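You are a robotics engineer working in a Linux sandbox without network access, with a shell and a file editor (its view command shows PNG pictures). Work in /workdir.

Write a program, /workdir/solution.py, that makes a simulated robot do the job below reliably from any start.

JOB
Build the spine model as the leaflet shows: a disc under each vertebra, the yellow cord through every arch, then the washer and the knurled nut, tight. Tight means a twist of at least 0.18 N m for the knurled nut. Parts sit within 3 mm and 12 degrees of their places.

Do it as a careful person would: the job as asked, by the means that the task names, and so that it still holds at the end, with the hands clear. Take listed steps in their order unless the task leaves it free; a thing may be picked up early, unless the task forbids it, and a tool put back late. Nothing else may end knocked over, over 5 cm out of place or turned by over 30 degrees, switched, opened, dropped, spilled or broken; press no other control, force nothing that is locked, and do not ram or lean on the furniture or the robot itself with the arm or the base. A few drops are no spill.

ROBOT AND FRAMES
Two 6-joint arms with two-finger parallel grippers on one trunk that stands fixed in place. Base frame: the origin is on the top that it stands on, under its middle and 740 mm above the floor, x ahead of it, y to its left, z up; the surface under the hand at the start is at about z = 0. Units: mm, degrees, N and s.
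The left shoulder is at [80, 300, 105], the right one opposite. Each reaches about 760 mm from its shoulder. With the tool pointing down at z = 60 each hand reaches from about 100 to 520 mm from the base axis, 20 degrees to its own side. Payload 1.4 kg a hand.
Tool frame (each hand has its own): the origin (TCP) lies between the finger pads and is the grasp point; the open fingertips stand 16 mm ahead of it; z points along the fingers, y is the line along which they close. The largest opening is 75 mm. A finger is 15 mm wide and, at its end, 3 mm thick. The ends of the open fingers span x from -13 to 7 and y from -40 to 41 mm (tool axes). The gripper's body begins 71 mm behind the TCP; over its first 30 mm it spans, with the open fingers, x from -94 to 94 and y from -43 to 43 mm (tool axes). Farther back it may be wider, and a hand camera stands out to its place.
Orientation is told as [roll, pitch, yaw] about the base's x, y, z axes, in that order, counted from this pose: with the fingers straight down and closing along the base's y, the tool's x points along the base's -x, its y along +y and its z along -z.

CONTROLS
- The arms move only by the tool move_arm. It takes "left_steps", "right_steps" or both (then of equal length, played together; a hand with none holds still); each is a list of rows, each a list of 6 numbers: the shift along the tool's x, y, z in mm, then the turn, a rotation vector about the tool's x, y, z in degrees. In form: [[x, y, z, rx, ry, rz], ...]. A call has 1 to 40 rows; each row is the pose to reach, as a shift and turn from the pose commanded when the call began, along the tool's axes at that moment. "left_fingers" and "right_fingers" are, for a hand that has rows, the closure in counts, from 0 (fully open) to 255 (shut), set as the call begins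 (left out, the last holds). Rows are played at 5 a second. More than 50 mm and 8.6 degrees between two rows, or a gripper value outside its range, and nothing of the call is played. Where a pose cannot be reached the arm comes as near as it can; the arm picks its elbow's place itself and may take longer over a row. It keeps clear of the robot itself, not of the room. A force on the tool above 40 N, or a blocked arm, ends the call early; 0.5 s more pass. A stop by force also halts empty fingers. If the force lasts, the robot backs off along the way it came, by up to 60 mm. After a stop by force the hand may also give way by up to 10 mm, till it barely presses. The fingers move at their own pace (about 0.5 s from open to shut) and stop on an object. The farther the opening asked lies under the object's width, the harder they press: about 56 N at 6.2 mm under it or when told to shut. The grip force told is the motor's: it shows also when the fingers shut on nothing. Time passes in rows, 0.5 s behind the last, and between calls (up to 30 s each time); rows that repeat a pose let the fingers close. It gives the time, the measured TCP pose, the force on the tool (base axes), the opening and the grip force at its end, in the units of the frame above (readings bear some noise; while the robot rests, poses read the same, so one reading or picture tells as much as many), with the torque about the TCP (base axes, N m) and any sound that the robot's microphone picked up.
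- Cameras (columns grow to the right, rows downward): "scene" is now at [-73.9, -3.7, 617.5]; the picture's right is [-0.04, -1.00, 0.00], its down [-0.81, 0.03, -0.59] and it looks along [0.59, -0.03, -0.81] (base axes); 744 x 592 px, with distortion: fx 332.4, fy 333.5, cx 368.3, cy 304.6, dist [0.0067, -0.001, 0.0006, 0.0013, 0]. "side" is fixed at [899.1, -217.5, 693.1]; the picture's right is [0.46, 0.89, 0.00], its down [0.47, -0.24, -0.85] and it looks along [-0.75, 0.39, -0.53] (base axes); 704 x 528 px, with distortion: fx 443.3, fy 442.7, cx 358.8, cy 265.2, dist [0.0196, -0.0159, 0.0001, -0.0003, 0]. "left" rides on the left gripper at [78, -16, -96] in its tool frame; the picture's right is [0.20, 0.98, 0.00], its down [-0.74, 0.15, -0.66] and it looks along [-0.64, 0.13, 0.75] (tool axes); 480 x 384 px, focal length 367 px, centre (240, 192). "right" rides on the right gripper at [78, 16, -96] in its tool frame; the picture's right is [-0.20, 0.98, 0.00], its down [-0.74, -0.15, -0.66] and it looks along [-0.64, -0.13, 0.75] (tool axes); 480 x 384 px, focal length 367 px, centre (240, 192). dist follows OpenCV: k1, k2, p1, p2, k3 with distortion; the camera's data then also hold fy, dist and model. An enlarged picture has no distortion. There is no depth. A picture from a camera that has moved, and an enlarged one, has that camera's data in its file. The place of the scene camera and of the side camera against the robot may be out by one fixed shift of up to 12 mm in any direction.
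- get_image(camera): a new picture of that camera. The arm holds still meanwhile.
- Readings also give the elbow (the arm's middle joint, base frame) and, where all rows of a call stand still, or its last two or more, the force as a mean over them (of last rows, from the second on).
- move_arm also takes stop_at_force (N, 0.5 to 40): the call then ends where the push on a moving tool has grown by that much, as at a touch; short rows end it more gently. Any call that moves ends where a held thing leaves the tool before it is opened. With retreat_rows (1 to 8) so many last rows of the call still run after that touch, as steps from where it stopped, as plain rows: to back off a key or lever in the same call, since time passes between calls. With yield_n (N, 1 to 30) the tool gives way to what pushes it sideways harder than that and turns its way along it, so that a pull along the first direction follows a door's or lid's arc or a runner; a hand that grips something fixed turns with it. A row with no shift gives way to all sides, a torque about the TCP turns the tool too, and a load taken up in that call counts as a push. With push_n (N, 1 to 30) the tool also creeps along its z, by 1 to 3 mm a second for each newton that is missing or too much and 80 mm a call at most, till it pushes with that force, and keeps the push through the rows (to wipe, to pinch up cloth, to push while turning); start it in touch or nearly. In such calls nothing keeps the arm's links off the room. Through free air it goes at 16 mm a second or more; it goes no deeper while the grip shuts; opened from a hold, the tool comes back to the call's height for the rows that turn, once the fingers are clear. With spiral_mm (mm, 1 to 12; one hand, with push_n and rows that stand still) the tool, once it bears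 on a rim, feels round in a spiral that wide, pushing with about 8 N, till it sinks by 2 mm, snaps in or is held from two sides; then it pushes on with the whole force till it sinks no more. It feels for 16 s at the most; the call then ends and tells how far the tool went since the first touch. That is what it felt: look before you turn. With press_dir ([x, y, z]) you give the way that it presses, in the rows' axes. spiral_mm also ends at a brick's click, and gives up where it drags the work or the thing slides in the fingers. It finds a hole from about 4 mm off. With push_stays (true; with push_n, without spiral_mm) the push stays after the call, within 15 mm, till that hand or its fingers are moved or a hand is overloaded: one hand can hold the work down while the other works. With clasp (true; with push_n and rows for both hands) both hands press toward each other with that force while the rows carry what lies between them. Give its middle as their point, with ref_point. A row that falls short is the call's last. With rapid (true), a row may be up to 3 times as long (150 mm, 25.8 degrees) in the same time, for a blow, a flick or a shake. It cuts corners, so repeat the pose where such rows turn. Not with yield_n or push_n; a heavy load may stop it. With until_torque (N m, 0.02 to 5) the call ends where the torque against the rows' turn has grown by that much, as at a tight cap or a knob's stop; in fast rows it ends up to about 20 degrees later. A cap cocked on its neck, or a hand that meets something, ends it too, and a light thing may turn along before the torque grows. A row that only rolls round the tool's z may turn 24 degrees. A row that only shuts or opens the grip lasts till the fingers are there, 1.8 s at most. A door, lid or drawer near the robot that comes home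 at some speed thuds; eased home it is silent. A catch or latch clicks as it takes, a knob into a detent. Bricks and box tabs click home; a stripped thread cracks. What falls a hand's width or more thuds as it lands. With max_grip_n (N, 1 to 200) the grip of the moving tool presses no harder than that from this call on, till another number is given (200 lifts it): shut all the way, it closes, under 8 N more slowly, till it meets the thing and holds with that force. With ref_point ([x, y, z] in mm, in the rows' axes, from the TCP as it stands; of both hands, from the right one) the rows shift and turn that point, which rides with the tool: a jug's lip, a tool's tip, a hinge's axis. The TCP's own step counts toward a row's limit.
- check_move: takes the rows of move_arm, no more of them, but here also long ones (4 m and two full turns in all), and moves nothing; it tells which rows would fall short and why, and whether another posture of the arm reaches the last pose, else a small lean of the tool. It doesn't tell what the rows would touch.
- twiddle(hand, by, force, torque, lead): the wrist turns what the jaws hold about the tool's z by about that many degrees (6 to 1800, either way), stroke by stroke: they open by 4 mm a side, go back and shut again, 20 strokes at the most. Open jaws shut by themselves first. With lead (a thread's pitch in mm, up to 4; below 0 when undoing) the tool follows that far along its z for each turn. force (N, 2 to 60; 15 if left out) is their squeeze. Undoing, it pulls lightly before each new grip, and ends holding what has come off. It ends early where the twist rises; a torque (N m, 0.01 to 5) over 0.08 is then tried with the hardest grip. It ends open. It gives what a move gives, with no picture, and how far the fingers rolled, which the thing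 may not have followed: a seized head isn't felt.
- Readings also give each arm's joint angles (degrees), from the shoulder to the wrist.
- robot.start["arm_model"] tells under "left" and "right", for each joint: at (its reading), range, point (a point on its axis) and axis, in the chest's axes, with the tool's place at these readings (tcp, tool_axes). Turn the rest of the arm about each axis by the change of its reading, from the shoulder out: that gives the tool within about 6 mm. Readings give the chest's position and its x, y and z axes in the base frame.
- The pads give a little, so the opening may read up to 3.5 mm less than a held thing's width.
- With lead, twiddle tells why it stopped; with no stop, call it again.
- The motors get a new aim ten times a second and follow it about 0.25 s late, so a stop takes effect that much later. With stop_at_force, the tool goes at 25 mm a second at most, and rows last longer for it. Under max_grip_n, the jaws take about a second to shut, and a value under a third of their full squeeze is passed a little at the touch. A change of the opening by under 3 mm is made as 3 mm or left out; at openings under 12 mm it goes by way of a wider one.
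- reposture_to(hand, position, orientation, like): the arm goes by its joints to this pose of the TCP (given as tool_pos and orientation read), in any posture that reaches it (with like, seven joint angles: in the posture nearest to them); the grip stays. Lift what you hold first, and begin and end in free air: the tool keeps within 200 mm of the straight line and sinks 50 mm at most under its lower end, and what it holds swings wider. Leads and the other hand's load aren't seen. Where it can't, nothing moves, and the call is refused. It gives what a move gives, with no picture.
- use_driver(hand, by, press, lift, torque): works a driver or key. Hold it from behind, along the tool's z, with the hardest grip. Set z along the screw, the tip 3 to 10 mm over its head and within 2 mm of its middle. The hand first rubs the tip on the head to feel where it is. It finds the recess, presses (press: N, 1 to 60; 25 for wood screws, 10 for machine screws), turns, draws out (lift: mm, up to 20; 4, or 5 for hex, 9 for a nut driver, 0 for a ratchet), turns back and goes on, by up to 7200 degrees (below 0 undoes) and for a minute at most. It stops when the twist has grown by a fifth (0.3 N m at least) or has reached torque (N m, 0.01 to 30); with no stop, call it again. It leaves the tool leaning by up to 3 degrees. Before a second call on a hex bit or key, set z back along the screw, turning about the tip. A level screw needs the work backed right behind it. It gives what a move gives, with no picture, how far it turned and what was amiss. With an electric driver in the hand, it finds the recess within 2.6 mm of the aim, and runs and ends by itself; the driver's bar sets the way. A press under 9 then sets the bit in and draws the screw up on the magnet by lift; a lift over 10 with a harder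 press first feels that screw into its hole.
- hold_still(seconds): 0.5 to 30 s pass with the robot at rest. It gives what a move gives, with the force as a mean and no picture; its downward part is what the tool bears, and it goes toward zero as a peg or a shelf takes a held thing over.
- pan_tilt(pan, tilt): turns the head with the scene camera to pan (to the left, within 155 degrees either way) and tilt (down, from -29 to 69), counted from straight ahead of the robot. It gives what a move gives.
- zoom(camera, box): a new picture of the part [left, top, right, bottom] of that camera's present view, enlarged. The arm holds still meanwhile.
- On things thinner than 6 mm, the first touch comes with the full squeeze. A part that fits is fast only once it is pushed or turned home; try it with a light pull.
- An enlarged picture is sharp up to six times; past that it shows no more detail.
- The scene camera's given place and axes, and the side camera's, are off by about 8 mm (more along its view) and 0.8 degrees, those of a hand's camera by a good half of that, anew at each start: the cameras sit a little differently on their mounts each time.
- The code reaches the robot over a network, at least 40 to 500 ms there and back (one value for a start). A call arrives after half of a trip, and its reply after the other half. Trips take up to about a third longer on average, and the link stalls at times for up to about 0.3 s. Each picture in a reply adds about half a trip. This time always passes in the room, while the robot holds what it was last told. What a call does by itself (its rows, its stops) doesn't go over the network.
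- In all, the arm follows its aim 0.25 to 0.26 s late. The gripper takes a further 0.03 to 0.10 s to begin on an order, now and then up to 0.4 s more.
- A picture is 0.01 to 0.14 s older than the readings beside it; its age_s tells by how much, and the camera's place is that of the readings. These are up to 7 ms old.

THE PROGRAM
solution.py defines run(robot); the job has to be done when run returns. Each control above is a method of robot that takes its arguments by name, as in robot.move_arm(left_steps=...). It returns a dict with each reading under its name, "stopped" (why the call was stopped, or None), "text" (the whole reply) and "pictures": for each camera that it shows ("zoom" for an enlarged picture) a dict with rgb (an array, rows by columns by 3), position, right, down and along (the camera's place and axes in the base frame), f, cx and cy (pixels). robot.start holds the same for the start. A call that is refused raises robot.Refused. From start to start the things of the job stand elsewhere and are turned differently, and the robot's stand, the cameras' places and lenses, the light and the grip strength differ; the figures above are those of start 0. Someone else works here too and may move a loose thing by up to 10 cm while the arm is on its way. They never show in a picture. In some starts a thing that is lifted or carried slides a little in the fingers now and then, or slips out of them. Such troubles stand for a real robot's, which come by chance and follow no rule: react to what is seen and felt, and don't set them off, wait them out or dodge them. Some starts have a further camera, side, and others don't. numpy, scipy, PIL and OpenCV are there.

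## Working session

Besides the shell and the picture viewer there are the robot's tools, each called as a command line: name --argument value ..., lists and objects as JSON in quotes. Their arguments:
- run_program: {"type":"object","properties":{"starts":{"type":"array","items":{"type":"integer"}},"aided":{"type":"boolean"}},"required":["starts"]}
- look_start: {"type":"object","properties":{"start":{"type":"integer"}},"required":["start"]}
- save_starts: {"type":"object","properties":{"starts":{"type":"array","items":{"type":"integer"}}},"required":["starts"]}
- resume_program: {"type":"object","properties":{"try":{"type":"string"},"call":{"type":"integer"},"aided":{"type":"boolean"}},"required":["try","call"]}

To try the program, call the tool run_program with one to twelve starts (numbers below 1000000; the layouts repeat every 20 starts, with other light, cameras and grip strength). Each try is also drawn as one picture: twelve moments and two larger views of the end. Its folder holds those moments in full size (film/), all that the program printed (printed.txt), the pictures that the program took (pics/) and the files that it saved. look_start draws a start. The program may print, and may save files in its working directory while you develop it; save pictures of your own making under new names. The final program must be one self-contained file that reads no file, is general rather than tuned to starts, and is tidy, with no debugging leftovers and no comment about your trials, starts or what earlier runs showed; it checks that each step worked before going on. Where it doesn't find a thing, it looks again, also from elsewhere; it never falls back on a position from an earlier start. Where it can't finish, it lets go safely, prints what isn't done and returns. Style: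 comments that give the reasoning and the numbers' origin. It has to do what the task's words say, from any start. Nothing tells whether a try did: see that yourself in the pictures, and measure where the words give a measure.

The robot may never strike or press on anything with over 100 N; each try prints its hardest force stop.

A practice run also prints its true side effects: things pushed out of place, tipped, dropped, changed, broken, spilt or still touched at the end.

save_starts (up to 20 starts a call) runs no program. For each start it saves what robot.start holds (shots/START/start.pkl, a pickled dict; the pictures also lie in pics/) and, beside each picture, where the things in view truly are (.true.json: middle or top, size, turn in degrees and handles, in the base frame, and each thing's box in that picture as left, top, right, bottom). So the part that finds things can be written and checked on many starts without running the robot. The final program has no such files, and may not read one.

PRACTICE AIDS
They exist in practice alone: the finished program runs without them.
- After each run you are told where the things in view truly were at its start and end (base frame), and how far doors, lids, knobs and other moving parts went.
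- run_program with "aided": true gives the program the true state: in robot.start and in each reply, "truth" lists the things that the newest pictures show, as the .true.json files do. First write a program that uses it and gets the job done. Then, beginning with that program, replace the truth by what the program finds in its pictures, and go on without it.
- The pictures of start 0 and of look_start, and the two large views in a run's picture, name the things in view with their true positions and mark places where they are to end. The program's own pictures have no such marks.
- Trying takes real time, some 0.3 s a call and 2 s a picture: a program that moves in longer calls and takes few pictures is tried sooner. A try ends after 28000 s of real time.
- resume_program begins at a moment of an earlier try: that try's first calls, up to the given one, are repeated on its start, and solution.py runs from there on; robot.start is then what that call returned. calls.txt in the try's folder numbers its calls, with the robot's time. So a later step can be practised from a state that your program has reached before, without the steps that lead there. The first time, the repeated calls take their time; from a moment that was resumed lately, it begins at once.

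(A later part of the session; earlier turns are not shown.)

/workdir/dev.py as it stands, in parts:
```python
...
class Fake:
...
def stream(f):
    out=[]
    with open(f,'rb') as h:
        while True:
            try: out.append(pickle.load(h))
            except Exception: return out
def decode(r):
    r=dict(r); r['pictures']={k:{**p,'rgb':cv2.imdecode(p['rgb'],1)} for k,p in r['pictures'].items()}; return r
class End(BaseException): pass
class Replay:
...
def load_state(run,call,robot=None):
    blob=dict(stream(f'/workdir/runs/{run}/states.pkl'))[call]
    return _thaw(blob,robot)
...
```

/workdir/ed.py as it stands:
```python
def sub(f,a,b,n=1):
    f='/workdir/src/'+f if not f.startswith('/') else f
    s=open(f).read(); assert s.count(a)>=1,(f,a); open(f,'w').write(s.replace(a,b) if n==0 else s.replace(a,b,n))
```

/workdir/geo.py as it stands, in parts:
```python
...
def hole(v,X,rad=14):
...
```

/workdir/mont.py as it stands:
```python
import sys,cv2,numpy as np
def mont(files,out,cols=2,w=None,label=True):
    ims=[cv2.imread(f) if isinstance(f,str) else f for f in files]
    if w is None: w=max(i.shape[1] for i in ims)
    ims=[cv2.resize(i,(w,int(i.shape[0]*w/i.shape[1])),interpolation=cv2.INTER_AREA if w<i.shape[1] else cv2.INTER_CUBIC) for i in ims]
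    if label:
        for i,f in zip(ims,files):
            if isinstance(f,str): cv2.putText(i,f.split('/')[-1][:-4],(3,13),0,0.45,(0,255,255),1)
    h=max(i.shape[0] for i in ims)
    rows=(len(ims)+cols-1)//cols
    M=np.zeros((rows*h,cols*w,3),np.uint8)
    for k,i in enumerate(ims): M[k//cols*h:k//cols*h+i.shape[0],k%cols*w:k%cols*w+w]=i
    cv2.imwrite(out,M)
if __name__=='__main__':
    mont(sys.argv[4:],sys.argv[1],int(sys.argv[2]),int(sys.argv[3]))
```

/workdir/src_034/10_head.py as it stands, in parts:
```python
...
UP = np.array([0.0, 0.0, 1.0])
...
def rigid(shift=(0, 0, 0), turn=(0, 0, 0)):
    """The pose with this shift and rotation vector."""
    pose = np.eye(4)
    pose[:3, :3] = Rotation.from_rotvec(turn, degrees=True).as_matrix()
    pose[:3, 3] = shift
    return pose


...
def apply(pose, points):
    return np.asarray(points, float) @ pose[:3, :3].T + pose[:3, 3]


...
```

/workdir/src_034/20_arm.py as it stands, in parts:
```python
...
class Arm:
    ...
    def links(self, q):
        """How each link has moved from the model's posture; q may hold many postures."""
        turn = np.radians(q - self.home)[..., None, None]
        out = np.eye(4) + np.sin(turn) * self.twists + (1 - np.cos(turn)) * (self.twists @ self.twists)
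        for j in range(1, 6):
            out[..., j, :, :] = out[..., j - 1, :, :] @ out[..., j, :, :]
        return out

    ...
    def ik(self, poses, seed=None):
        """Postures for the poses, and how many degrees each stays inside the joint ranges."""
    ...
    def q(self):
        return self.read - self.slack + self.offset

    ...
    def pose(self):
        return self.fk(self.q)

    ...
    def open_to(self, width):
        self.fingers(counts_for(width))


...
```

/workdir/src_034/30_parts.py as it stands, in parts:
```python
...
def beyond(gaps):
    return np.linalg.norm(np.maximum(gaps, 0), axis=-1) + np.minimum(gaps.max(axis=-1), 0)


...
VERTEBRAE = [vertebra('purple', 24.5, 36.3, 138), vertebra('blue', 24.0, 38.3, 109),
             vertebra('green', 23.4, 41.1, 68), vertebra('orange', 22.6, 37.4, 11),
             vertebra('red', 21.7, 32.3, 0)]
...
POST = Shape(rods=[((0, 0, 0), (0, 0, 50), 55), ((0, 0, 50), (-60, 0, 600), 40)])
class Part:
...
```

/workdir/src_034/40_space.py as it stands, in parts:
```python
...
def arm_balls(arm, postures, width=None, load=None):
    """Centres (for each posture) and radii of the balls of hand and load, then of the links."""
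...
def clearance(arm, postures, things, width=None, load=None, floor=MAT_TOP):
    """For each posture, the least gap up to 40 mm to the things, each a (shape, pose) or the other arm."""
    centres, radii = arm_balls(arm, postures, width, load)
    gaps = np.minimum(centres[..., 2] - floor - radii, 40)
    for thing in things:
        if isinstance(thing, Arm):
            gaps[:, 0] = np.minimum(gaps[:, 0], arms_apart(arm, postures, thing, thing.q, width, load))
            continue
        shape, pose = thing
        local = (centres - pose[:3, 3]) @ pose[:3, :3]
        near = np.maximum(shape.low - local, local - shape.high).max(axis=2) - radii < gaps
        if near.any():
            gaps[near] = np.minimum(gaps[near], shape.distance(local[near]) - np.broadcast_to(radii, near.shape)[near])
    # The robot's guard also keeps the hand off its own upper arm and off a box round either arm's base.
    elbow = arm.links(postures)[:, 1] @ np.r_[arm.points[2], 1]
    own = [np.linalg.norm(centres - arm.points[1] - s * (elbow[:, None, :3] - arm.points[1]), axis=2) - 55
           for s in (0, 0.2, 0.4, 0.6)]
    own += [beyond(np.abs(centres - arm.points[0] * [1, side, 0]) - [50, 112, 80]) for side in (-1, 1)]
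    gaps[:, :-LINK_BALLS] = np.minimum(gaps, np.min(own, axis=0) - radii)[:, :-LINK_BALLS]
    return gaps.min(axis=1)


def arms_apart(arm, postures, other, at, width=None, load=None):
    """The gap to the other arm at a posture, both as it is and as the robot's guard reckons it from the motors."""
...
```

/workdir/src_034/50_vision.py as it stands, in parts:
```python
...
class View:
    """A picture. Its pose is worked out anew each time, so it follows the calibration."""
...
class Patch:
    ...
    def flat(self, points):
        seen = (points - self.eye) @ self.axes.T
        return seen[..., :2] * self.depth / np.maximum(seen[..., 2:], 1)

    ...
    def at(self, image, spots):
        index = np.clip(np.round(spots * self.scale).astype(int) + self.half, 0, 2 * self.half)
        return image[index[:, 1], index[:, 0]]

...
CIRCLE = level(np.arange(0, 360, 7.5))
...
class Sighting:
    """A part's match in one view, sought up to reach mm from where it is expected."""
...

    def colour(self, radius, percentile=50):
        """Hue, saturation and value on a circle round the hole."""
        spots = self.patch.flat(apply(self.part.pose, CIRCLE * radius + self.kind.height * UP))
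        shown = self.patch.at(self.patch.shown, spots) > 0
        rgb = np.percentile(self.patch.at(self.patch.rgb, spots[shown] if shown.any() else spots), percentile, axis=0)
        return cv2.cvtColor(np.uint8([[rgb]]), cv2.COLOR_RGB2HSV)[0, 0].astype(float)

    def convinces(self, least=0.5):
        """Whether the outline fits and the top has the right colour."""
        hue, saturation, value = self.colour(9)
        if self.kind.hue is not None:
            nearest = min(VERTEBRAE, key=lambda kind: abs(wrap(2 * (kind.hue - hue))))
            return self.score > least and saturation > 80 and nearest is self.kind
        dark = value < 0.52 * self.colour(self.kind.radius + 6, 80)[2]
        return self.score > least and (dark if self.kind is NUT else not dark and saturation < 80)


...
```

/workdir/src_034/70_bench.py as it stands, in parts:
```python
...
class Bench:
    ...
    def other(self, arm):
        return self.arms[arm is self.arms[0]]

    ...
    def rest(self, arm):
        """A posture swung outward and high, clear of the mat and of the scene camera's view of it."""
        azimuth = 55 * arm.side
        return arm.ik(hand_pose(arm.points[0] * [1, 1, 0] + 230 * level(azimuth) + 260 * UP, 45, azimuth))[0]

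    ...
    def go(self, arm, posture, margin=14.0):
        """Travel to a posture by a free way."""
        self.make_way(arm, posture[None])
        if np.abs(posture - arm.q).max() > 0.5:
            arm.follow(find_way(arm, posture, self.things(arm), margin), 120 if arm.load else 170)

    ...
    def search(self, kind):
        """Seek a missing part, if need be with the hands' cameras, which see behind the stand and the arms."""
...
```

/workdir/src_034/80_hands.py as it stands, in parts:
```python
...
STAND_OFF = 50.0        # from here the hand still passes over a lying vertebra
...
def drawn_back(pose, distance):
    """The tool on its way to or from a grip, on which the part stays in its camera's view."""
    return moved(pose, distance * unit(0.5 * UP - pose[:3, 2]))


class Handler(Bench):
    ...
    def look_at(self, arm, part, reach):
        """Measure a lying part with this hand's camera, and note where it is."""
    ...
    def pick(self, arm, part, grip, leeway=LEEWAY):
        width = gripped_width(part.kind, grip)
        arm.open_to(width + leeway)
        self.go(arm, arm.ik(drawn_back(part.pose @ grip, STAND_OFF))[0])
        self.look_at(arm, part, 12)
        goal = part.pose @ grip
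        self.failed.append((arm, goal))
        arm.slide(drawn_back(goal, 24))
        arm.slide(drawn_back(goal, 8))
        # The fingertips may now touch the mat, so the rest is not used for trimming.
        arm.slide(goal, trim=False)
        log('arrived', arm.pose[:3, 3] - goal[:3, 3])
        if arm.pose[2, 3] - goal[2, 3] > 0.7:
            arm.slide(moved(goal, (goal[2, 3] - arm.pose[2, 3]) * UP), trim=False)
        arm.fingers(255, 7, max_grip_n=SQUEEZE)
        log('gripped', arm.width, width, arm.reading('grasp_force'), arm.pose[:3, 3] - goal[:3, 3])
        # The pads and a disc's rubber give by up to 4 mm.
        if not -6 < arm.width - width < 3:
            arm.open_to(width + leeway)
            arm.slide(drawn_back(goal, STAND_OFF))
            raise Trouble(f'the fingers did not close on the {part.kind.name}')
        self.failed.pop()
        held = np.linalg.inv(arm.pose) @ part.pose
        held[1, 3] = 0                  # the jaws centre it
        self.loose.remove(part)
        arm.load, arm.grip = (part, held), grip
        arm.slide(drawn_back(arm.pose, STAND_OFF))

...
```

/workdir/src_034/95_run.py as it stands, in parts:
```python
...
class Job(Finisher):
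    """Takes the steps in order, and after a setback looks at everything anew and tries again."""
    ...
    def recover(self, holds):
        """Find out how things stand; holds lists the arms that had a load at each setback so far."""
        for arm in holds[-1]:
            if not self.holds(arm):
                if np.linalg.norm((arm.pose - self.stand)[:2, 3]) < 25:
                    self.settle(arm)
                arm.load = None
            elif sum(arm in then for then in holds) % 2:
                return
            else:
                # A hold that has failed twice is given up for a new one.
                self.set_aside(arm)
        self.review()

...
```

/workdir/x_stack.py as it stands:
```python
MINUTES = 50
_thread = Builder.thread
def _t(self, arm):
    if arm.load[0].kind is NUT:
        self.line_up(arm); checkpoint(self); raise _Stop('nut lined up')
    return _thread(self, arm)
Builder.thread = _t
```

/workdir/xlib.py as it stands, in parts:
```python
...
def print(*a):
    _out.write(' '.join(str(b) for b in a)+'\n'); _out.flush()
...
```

View /tmp/a.png

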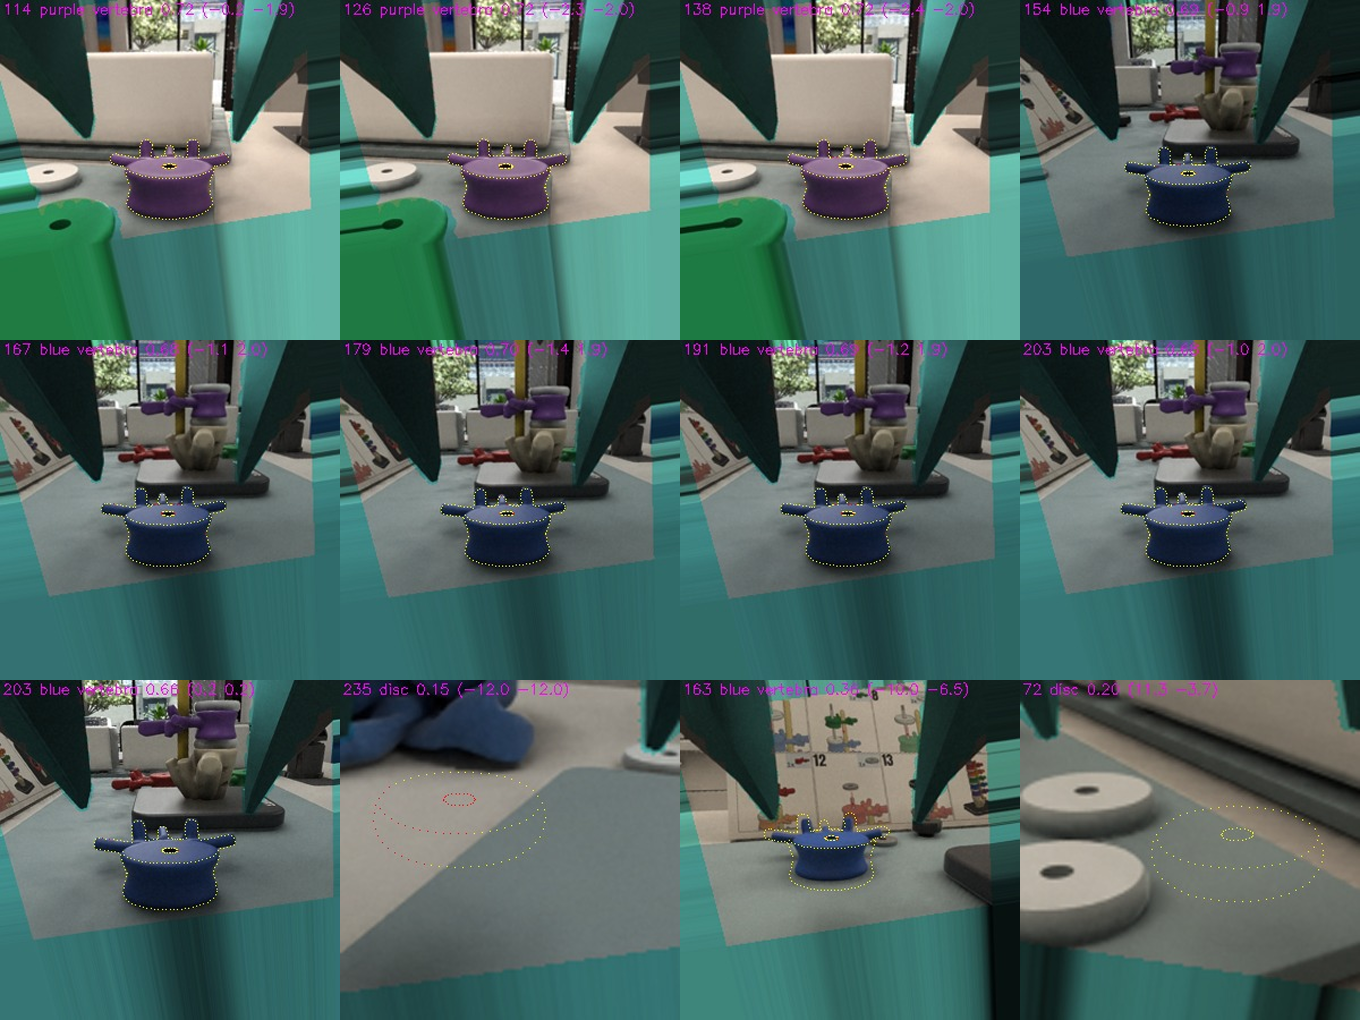

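```bash
cd /workdir && cat > t16.py <<'E'
from dev import *
import dev
dev.show=lambda *a:None
old=Sighting.convinces
def conv(s,least=.5):
    def col(z):
        spots=s.patch.flat(apply(s.part.pose,CIRCLE*9+z*UP)); rgb=np.median(s.patch.at(s.patch.rgb,spots),axis=0)
        return cv2.cvtColor(np.uint8([[rgb]]),cv2.COLOR_RGB2HSV)[0,0]
    print(s.kind.name,round(s.score,2),s.colour(9),col(8)); raise End()
Sighting.convinces=conv
for run,n in (('034_start58',114),('034_start55',154)):
    R=Replay(run); st=dict(stream(f'runs/{run}/states.pkl')); job=load_state(run,n,R); C=[c for c in R.calls if 'refused' not in c[2]]
    kind=VERTEBRAE[0 if n==114 else 1]; arm=job.arms[0]
    part=Part(kind,rigid([230.9,-130.9,10],-88.3*UP) if n==114 else rigid([385.4,142.2,10],-94.5*UP))
    v=View(job.eyes[arm],decode(C[n][2])['pictures']['zoom'])
    try: Sighting(v,part,12,1.5).convinces()
    except End: pass
C=[c for c in Replay('034_start59').calls if 'refused' not in c[2]]
for n in (161,162,163,164,165,166,248,249,250,251):
    c,kw,r=C[n]; print(n,c,len(kw.get('left_steps',[])),r['left_joint angles'],r['left_tool_pos'],[(k,v) for k,v in r.items() if 'reach' in k])
job=Job(Fake(0)); print(job.arms[0].range.T)
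E
python3 t16.py; grep -E ' cal [0-9]{2,} ' runs/034_start59/out.txt | tail -1
```

```text
purple vertebra 0.72 [148.  54. 152.] [141 111  62]
blue vertebra 0.69 [112.  74. 135.] [109 187  41]
161 move_arm 6 [41.8, -16.4, 0.0, 140.2, 9.4, 101.1, 12.8] [319.0, 97.9, 77.1] []
162 move_arm 21 [67.1, 9.2, 0.0, 56.7, 67.2, 127.6, 36.9] [289.4, -37.0, 343.5] [('left hand out of reach, approached as far as the arm can', 'row 21 (row 21: the arm would meet the other arm; short by 7.0 mm and 2.0 degrees)')]
163 reposture_to 0 [67.1, 9.1, 0.0, 56.7, 67.1, 127.5, 36.9] [289.7, -36.6, 343.6] []
164 move_arm 5 [67.1, 9.1, 0.0, 56.7, 67.1, 127.5, 36.9] [289.7, -36.6, 343.5] []
165 move_arm 3 [67.2, 9.2, 0.0, 56.7, 67.2, 128.1, 37.1] [289.9, -36.1, 343.9] [('left hand out of reach, approached as far as the arm can', 'row 2 (row 2: the arm would meet the other arm; short by 5.0 mm and 1.0 degrees)')]
166 reposture_to 0 [67.2, 9.1, 0.0, 56.7, 67.2, 128.1, 37.1] [290.1, -35.7, 344.2] []
248 move_arm 7 [79.2, 40.3, 0.0, 75.4, 37.3, 129.0, 56.5] [232.1, -195.4, 41.1] []
249 move_arm 6 [79.4, 40.4, 0.0, 75.3, 37.4, 129.0, 56.7] [230.2, -195.9, 41.4] [('left hand out of reach, approached as far as the arm can', "row 1 (row 1: the arm would meet the robot's body; short by 12.0 mm and 1.0 degrees)")]
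250 reposture_to 0 [79.4, 40.3, 0.0, 75.3, 37.4, 129.0, 56.6] [230.4, -195.8, 41.6] []
251 move_arm 5 [79.4, 40.3, 0.0, 75.3, 37.4, 129.0, 56.6] [230.4, -195.8, 41.5] []
[[-148.  -88.    2.  -88.    2. -118.]
 [ 173.  118.  175.   88.  178.  118.]]
[68 122s] cal 108 0.76 (array([-0.58,  0.32,  0.15,  3.14,  0.27, -1.16]), array([ 4.56,  1.6 , -9.12, -0.32,  0.28,  0.32])) (array([ 1.03,  0.41, -0.43,  1.14, -0.56, -4.5 ]), array([ 0.34,  0.76,  6.87, -0.16, -0.06,  0.06])) [ 1.52 12.25 -8.61 -0.93  0.14 -1.31]
```

```bash
cd /workdir && cat > t17.py <<'E'
from dev import *
run='034_start59'; R=Replay(run)
for n in (163,250):
    job=load_state(run,n,R); a,b=job.arms
    print(n,a.read,b.read,b.pose[:3,3],'apart',arms_apart(a,a.q[None],b,b.q,load=a.load),'clear',clearance(a,a.q[None],[],floor=-99),clearance(a,a.read[None],[],floor=-99),clearance(a,a.q[None],[(POST,np.eye(4))],floor=-99))
    m,mr=arm_balls(a,a.read[None]); t,tr=arm_balls(b,b.read[None])
    d=cdist(m[0],t[0])-mr[:,None]-tr; i,j=np.unravel_index(np.argmin(d),d.shape); print(d.min(),i-len(mr),m[0,i],mr[i],j-len(tr),t[0,j],tr[j])
    print(np.c_[m[0],mr][-24:])
E
python3 t17.py
```

```text
163 [ 67.07   9.17  56.68  67.14 127.51  36.88] [ 55.94 -25.77 122.22  41.15 101.67  17.28] [232.38 -75.28 167.8 ] apart [19.96] clear [40.] [40.] [40.]
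24.545495629677077 -62 [236.82 -52.8  382.75] 12.0 -10 [ 191.26 -105.82  346.94] 42.0
[[240.9   16.08 382.31  12.  ]
 [260.06 -13.96 465.5   15.  ]
 [227.17  -6.97 439.7   32.  ]
 [203.57   1.94 455.93  32.  ]
 [179.96  10.84 472.15  32.  ]
 [197.67  -4.48 406.5    7.  ]
 [190.49  -5.69 396.72   7.  ]
 [183.31  -6.9  386.94   7.  ]
 [176.13  -8.11 377.16   7.  ]
 [168.95  -9.32 367.38   7.  ]
 [161.78 -10.52 357.6    7.  ]
 [154.6  -11.73 347.82   7.  ]
 [149.02 -15.66 330.77  18.  ]
 [161.74  59.57 520.58  48.  ]
 [193.3  -15.06 499.06  42.  ]
 [199.95 -30.76 517.35  42.  ]
 [ 77.38 258.94 390.07  62.  ]
 [ 92.89 222.28 421.05  45.  ]
 [108.4  185.62 452.03  45.  ]
 [123.91 148.96 483.02  45.  ]
 [139.43 112.3  514.    45.  ]
 [ 71.89 271.9  170.17  45.  ]
 [ 75.99 262.23 235.33  45.  ]
 [ 80.08 252.55 300.5   45.  ]]
250 [ 79.39  40.32  75.33  37.38 129.01  56.61] [-56.54 -33.34 104.92  62.25  91.11   4.61] [ 188.99 -488.79  260.02] apart [40.06] clear [7.23] [-7.39] [7.23]
44.53712836789413 -9 [ 157.35 -219.61  217.68] 42.0 -2 [  31.01 -256.13  215.28] 45.0
[[ 188.63 -147.93   92.76   12.  ]
 [ 222.24 -184.46  168.42   15.  ]
 [ 185.31 -176.11  149.4    32.  ]
 [ 164.8  -169.2   170.17   32.  ]
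 [ 144.29 -162.28  190.95   32.  ]
 [ 150.46 -171.52  122.14    7.  ]
 [ 141.7  -172.07  113.67    7.  ]
 [ 132.94 -172.61  105.21    7.  ]
 [ 124.18 -173.16   96.74    7.  ]
 [ 115.42 -173.7    88.28    7.  ]
 [ 106.67 -174.25   79.82    7.  ]
 [  97.91 -174.79   71.35    7.  ]
 [  89.48 -177.39   55.24   18.  ]
 [ 140.6  -130.14  254.31   48.  ]
 [ 153.25 -197.72  206.34   42.  ]
 [ 157.35 -219.61  217.68   42.  ]
 [  96.51  105.19  335.41   62.  ]
 [ 105.6    56.68  325.     45.  ]
 [ 114.69    8.16  314.6    45.  ]
 [ 123.78  -40.35  304.19   45.  ]
 [ 132.87  -88.87  293.79   45.  ]
 [  71.55  238.36  155.33   45.  ]
 [  79.42  196.39  205.66   45.  ]
 [  87.28  154.41  255.99   45.  ]]
```

```bash
cd /workdir && python3 - <<'E'
from ed import sub
sub('50_vision.py','''    def colour(self, radius, percentile=50):
        """Hue, saturation and value on a circle round the hole."""
        spots = self.patch.flat(apply(self.part.pose, CIRCLE * radius + self.kind.height * UP))
''','''    def colour(self, radius, percentile=50):
        """Hue, saturation and value on a circle round the hole; on a vertebra below the top, which may glare."""
        spots = self.patch.flat(apply(self.part.pose, CIRCLE * radius + (8 if self.kind.rods else self.kind.height) * UP))
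'''.replace('self.kind.rods','self.kind in VERTEBRAE'))
sub('50_vision.py','"""Whether the outline fits and the top has the right colour."""','"""Whether the outline fits and the colour is right."""')
sub('40_space.py','''    # The robot's guard also keeps the hand off its own upper arm and off a box round either arm's base.
    elbow = arm.links(postures)[:, 1] @ np.r_[arm.points[2], 1]
    own = [np.linalg.norm(centres - arm.points[1] - s * (elbow[:, None, :3] - arm.points[1]), axis=2) - 55
           for s in (0, 0.2, 0.4, 0.6)]
    own += [beyond(np.abs(centres - arm.points[0] * [1, side, 0]) - [50, 112, 80]) for side in (-1, 1)]
''','''    # The robot's guard, which goes by the motors, keeps the hand off its own upper arm and off a box round either base.
    elbow = arm.links(postures)[:, 1] @ np.r_[arm.points[2], 1]
    own = [np.linalg.norm(centres - arm.points[1] - s * (elbow[:, None, :3] - arm.points[1]), axis=2) - 55
           for s in (0, 0.2, 0.4, 0.6)]
    as_read = arm_balls(arm, postures - arm.offset, width, load)[0]
    own += [beyond(np.abs(np.abs(each) - np.abs(arm.points[0]) * [1, 1, 0]) - [50, 112, 80]) for each in (centres, as_read)]
''')
sub('95_run.py','''            elif sum(arm in then for then in holds) % 2:
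                return
''','''            elif sum(arm in then for then in holds) % 2:
                return self.go(self.other(arm), self.rest(self.other(arm)))
''')
E
./py 'print(Job(Fake(0)).arms[0].points[0])'
python3 - <<'E'
import re,glob
import numpy as np
for f in sorted(glob.glob('runs/034_*/out.txt')):
    kind=None;last=None
    for l in open(f):
        if ' fetch ' in l: kind=l.split()[3]
        if ' beside ' in l: last=l.strip()
        m=re.search(r'lower (\S+) \[([^\]]*)\] (.*)',l)
        if m and float(m[2].split()[2])>3.5: print(f[9:16],kind,l.strip(),'|',last[10:45])
E
```

```text
[ 60.  300.1  63.9]
start42 disc [160 270s] lower 213.00 [-0.31  1.23  7.05] [1.0, 0.1, 2.8] |  beside [ 0.67 -0.61  0.  ] [ 0.13 
start42 blue [188 319s] lower 213.00 [0.61 0.87 7.96] [-1.1, -1.0, 3.3] |  beside [-0.99 -0.98  0.  ] [ 0.94 
start42 disc [276 462s] lower 213.00 [0.81 0.68 7.65] [1.8, 1.8, 4.3] |  beside [-0.98  1.07  0.  ] [ 0.49 
start42 orange [322 561s] lower 213.00 [-0.56  0.05  7.31] [-0.4, 0.2, 2.6] |  beside [-0.14  0.5   0.  ] [ 0.05 
start42 disc [350 610s] lower 213.00 [0.25 0.32 7.96] [-0.3, -1.6, 3.7] |  beside [ 0.   -0.72  0.  ] [ 0.66 
start42 washer [425 731s] lower 217.00 [ 0.25 -0.47  4.28] [0.9, -1.0, 2.1] |  beside [-0.84 -0.08  0.  ] [-0.33 
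start43 purple [113 188s] lower 229.00 [ 1.79  2.92 10.38] [-2.6, -0.8, 4.7] |  beside [1.65 0.16 0.  ] [-1.58  2.
start43 orange [297 475s] lower 163.00 [ 0.17 -0.25 10.06] [-0.4, -0.4, 1.4] |  beside [-0.15  1.39  0.  ] [-0.77 
start43 red [354 562s] lower 213.00 [-0.64  1.25 10.22] [0.1, -1.0, 4.4] |  beside [0.75 0.19 0.  ] [-0.79  0.
start45 purple [126 238s] lower 213.00 [ 0.28 -0.1   9.63] [-0.9, -0.4, 3.9] |  beside [0.12 0.2  0.  ] [-0.17 -0.
start45 disc [213 376s] lower 213.00 [ 1.04 -0.17  8.36] [0.3, 1.5, 3.9] |  beside [-1.03  0.52  0.  ] [0.07 0
start45 orange [309 539s] lower 229.00 [ 0.22  0.37 10.55] [-0.6, -0.5, 5.5] |  beside [0.83 0.6  0.  ] [ 0.03 -0.
start46 disc [145 232s] lower 213.00 [ 0.59 -1.14  7.35] [0.3, -0.1, 0.5] |  beside [-0.33  1.49  0.  ] [0.08 0
start46 green [227 360s] lower 229.00 [-0.02  3.08  8.51] [-2.3, -1.3, 2.9] |  beside [0.43 1.79 0.  ] [-0.98  2.
start46 orange [301 478s] lower 213.00 [0.14 0.09 8.63] [-0.6, -1.8, 3.5] |  beside [-0.55  0.71  0.  ] [-0.5  
start46 disc [333 537s] lower 229.00 [-0.17  1.47  9.42] [0.2, 0.4, 4.3] |  beside [-0.49  1.74  0.  ] [ 0.01 
start46 red [362 581s] lower 213.00 [0.03 0.51 8.56] [0.3, 1.6, 3.7] |  beside [-0.72 -0.63  0.  ] [-0.23 
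start48 purple [119 198s] lower 213.00 [-0.49  0.23  9.93] [-0.4, 0.5, 4.7] |  beside [-0.2  -1.52  0.  ] [ 0.66 
start48 orange [302 485s] lower 213.00 [1.05 0.92 8.16] [-0.2, -1.8, 4.3] |  beside [0.83 0.91 0.  ] [ 0.68  1.
start49 orange [293 487s] lower 229.00 [ 0.98 -1.01 10.21] [-0.2, -1.7, 1.5] |  beside [-0.83 -0.11  0.  ] [ 0.42 
start49 orange [295 496s] lower 213.00 [-0.02  0.5   9.16] [-0.6, 0.4, 4.4] |  beside [-0.83 -0.11  0.  ] [ 0.42 
start49 disc [338 567s] lower 213.00 [0.93 0.71 8.79] [-0.9, -1.0, 3.2] |  beside [ 0.   -0.74  0.  ] [-0.38 
start51 disc [85 177s] lower 213.00 [0.24 0.44 5.01] [-0.2, -2.5, 3.5] | beside [0.63 0.99 0.  ] [-0.18 -0.9
start51 purple [120 248s] lower 213.00 [ 0.51 -0.91  9.15] [-1.2, 0.4, 4.4] |  beside [ 0.01 -0.87  0.  ] [-0.09 
start51 disc [206 411s] lower 213.00 [1.31 0.31 8.29] [-0.4, 0.0, 3.3] |  beside [-0.85  0.4   0.  ] [-0.31 
start51 disc [207 418s] lower 213.00 [1.61 0.17 4.6 ] [-0.5, 1.2, 0.9] |  beside [-0.85  0.4   0.  ] [-0.31 
start51 green [254 526s] lower 213.00 [ 0.05 -0.38  8.66] [-0.2, -1.1, 2.7] |  beside [0.56 1.43 0.  ] [ 0.06  0.
start51 orange [310 637s] lower 229.00 [0.83 0.09 9.99] [0.2, 0.1, 2.8] |  beside [1.01 0.64 0.  ] [-0.68  0.
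start51 red [392 783s] lower 213.00 [-1.05 -0.04  8.97] [-1.8, 0.2, 3.1] |  beside [ 0.02 -0.32  0.  ] [ 0.5  
start52 disc [95 170s] lower 229.00 [ 3.02 -1.22  7.84] [1.4, -1.0, 2.0] | beside [-0.28  0.33  0.  ] [ 2.54 -
start52 disc [97 178s] lower 213.00 [ 0.2  -0.31  7.08] [-0.5, -0.7, 2.8] | beside [-0.28  0.33  0.  ] [ 2.54 -
start52 disc [152 268s] lower 229.00 [-0.65  0.97  7.95] [1.1, 1.1, 3.0] |  beside [0.69 0.21 0.  ] [-0.05  0.
start52 blue [191 339s] lower 229.00 [-0.55 -0.19  7.51] [-1.2, -2.7, 4.8] |  beside [-0.47 -0.43  0.  ] [ 0.16 
start52 blue [193 348s] lower 213.00 [-0.42 -0.83  7.59] [-1.8, -1.7, 4.7] |  beside [-0.47 -0.43  0.  ] [ 0.16 
start52 disc [349 598s] lower 213.00 [ 0.4  -0.2   6.95] [0.0, -0.3, 3.3] |  beside [-1.13 -0.46  0.  ] [-0.13 
start55 disc [88 162s] lower 229.00 [ 0.55 -0.72  5.04] [1.1, 0.2, 1.0] | beside [ 1.21 -0.7   0.  ] [0.37 0.
start55 purple [117 212s] lower 213.00 [-0.16  0.96  7.56] [0.7, 0.7, 1.3] |  beside [ 0.9  -0.79  0.  ] [ 0.21 
start55 blue [223 385s] lower 229.00 [1.73 0.38 7.46] [0.6, -1.3, 3.5] |  beside [1.95 0.42 0.  ] [-0.03  0.
start55 blue [225 393s] lower 213.00 [0.37 0.59 6.56] [-0.1, -1.8, 3.6] |  beside [1.95 0.42 0.  ] [-0.03  0.
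start55 green [294 509s] lower 229.00 [ 1.61 -1.13  8.38] [1.7, -2.3, 2.0] |  beside [ 1.28 -0.3   0.  ] [-0.05 
start55 green [296 518s] lower 213.00 [-0.51  0.13  7.68] [0.2, -1.2, 3.0] |  beside [ 1.28 -0.3   0.  ] [-0.05 
start55 orange [352 611s] lower 213.00 [-0.14  0.03  6.99] [0.1, -1.2, 4.2] |  beside [-0.59  0.48  0.  ] [-0.06 
start57 disc [87 161s] lower 213.00 [0.74 0.38 8.86] [-2.0, -1.6, 4.8] | beside [-0.84 -1.11  0.  ] [ 0.28 -
start57 orange [317 572s] lower 213.00 [-0.28 -0.12  9.18] [-1.3, -1.1, 4.9] |  beside [-0.72  0.42  0.  ] [-0.2  
start57 disc [345 620s] lower 213.00 [0.13 0.24 9.17] [0.2, -0.6, 3.9] |  beside [-0.15 -0.4   0.  ] [-0.7  
start57 washer [402 722s] lower 217.00 [0.54 0.37 4.65] [-0.4, -0.6, 1.5] |  beside [-1.59 -0.11  0.  ] [0.57 0
start59 disc [90 163s] lower 213.00 [0.17 0.29 8.09] [-0.8, 1.7, 4.7] | beside [-1.94 -0.38  0.  ] [ 0.03 -
start59 purple [118 210s] lower 213.00 [-0.2   0.33  7.53] [-0.2, 0.3, 3.9] |  beside [ 0.18 -0.99  0.  ] [ 0.72 
start59 blue [205 350s] lower 229.00 [-0.37  0.68  3.58] [1.4, -1.0, -0.6] |  beside [ 1.25 -1.14  0.  ] [-0.83 
start59 blue [207 354s] lower 196.00 [-0.96  0.48  3.56] [0.3, -1.7, 0.5] |  beside [ 1.25 -1.14  0.  ] [-0.83 
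start59 blue [208 357s] lower 136.00 [-1.14 -0.08  4.2 ] [0.6, -1.6, 0.2] |  beside [ 1.25 -1.14  0.  ] [-0.83 
start59 disc [292 491s] lower 213.00 [-0.45 -0.76  8.27] [1.1, -0.7, 1.1] |  beside [0.19 0.8  0.  ] [0.2  0.44
```

```bash
cd /workdir && python3 - <<'E'
from ed import sub
sub('40_space.py','''    as_read = arm_balls(arm, postures - arm.offset, width, load)[0]
    own += [beyond(np.abs(np.abs(each) - np.abs(arm.points[0]) * [1, 1, 0]) - [50, 112, 80]) for each in (centres, as_read)]
''','''    own += [beyond(np.abs(each - arm.points[0] * [1, side, 0]) - [50, 112, 80]) for side in (-1, 1)
            for each in (centres, arm_balls(arm, postures - arm.offset, width, load)[0])]
''')
sub('80_hands.py','''        arm.open_to(width + leeway)
        self.go(arm, arm.ik(drawn_back(part.pose @ grip, STAND_OFF))[0])
        self.look_at(arm, part, 12)
        goal = part.pose @ grip
        self.failed.append((arm, goal))
''','''        # Until it has worked the grip counts as failed, so that a second try comes from elsewhere.
        self.failed.append((arm, part.pose @ grip))
        arm.open_to(width + leeway)
        self.go(arm, arm.ik(drawn_back(part.pose @ grip, STAND_OFF))[0])
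        self.look_at(arm, part, 12)
        goal = part.pose @ grip
''')
E
echo "MINUTES = 140" > x_full.py; ./kt; python3 build.py dev x_full.py && rm -rf src_035 && cp -r src src_035
```

```text
 layout 0;stage purple r;stage orange l;cpu 16;
 layout 1;stage green l;stage orange l;cpu 14;
 layout 2;stage orange l;cpu 13;
 layout 3;stage orange l;cpu 13;
 layout 4;stage purple r;stage blue l;stage orange l;stage red l;cpu 23;
 layout 5;shift purple right 14.00;stage purple r;stage orange l;cpu 18;
 layout 6;stage orange l;cpu 12;
 layout 7;stage orange l;cpu 13;
 layout 8;stage orange l;cpu 12;
 layout 9;stage orange l;shift disc left 7.00;cpu 13;
 layout 10;stage orange l;cpu 12;
 layout 11;stage green l;cpu 16;
 layout 12;stage orange l;cpu 13;
 layout 13;shift disc left 7.00;cpu 14;
 layout 14;stage orange l;cpu 12;
 layout 15;cpu 12;
 layout 16;stage orange l;stage disc r;cpu 14;
 layout 17;stage green l;stage orange l;cpu 16;
 layout 18;stage purple r;cpu 14;
 layout 19;stage orange l;cpu 12;2224 lines
```

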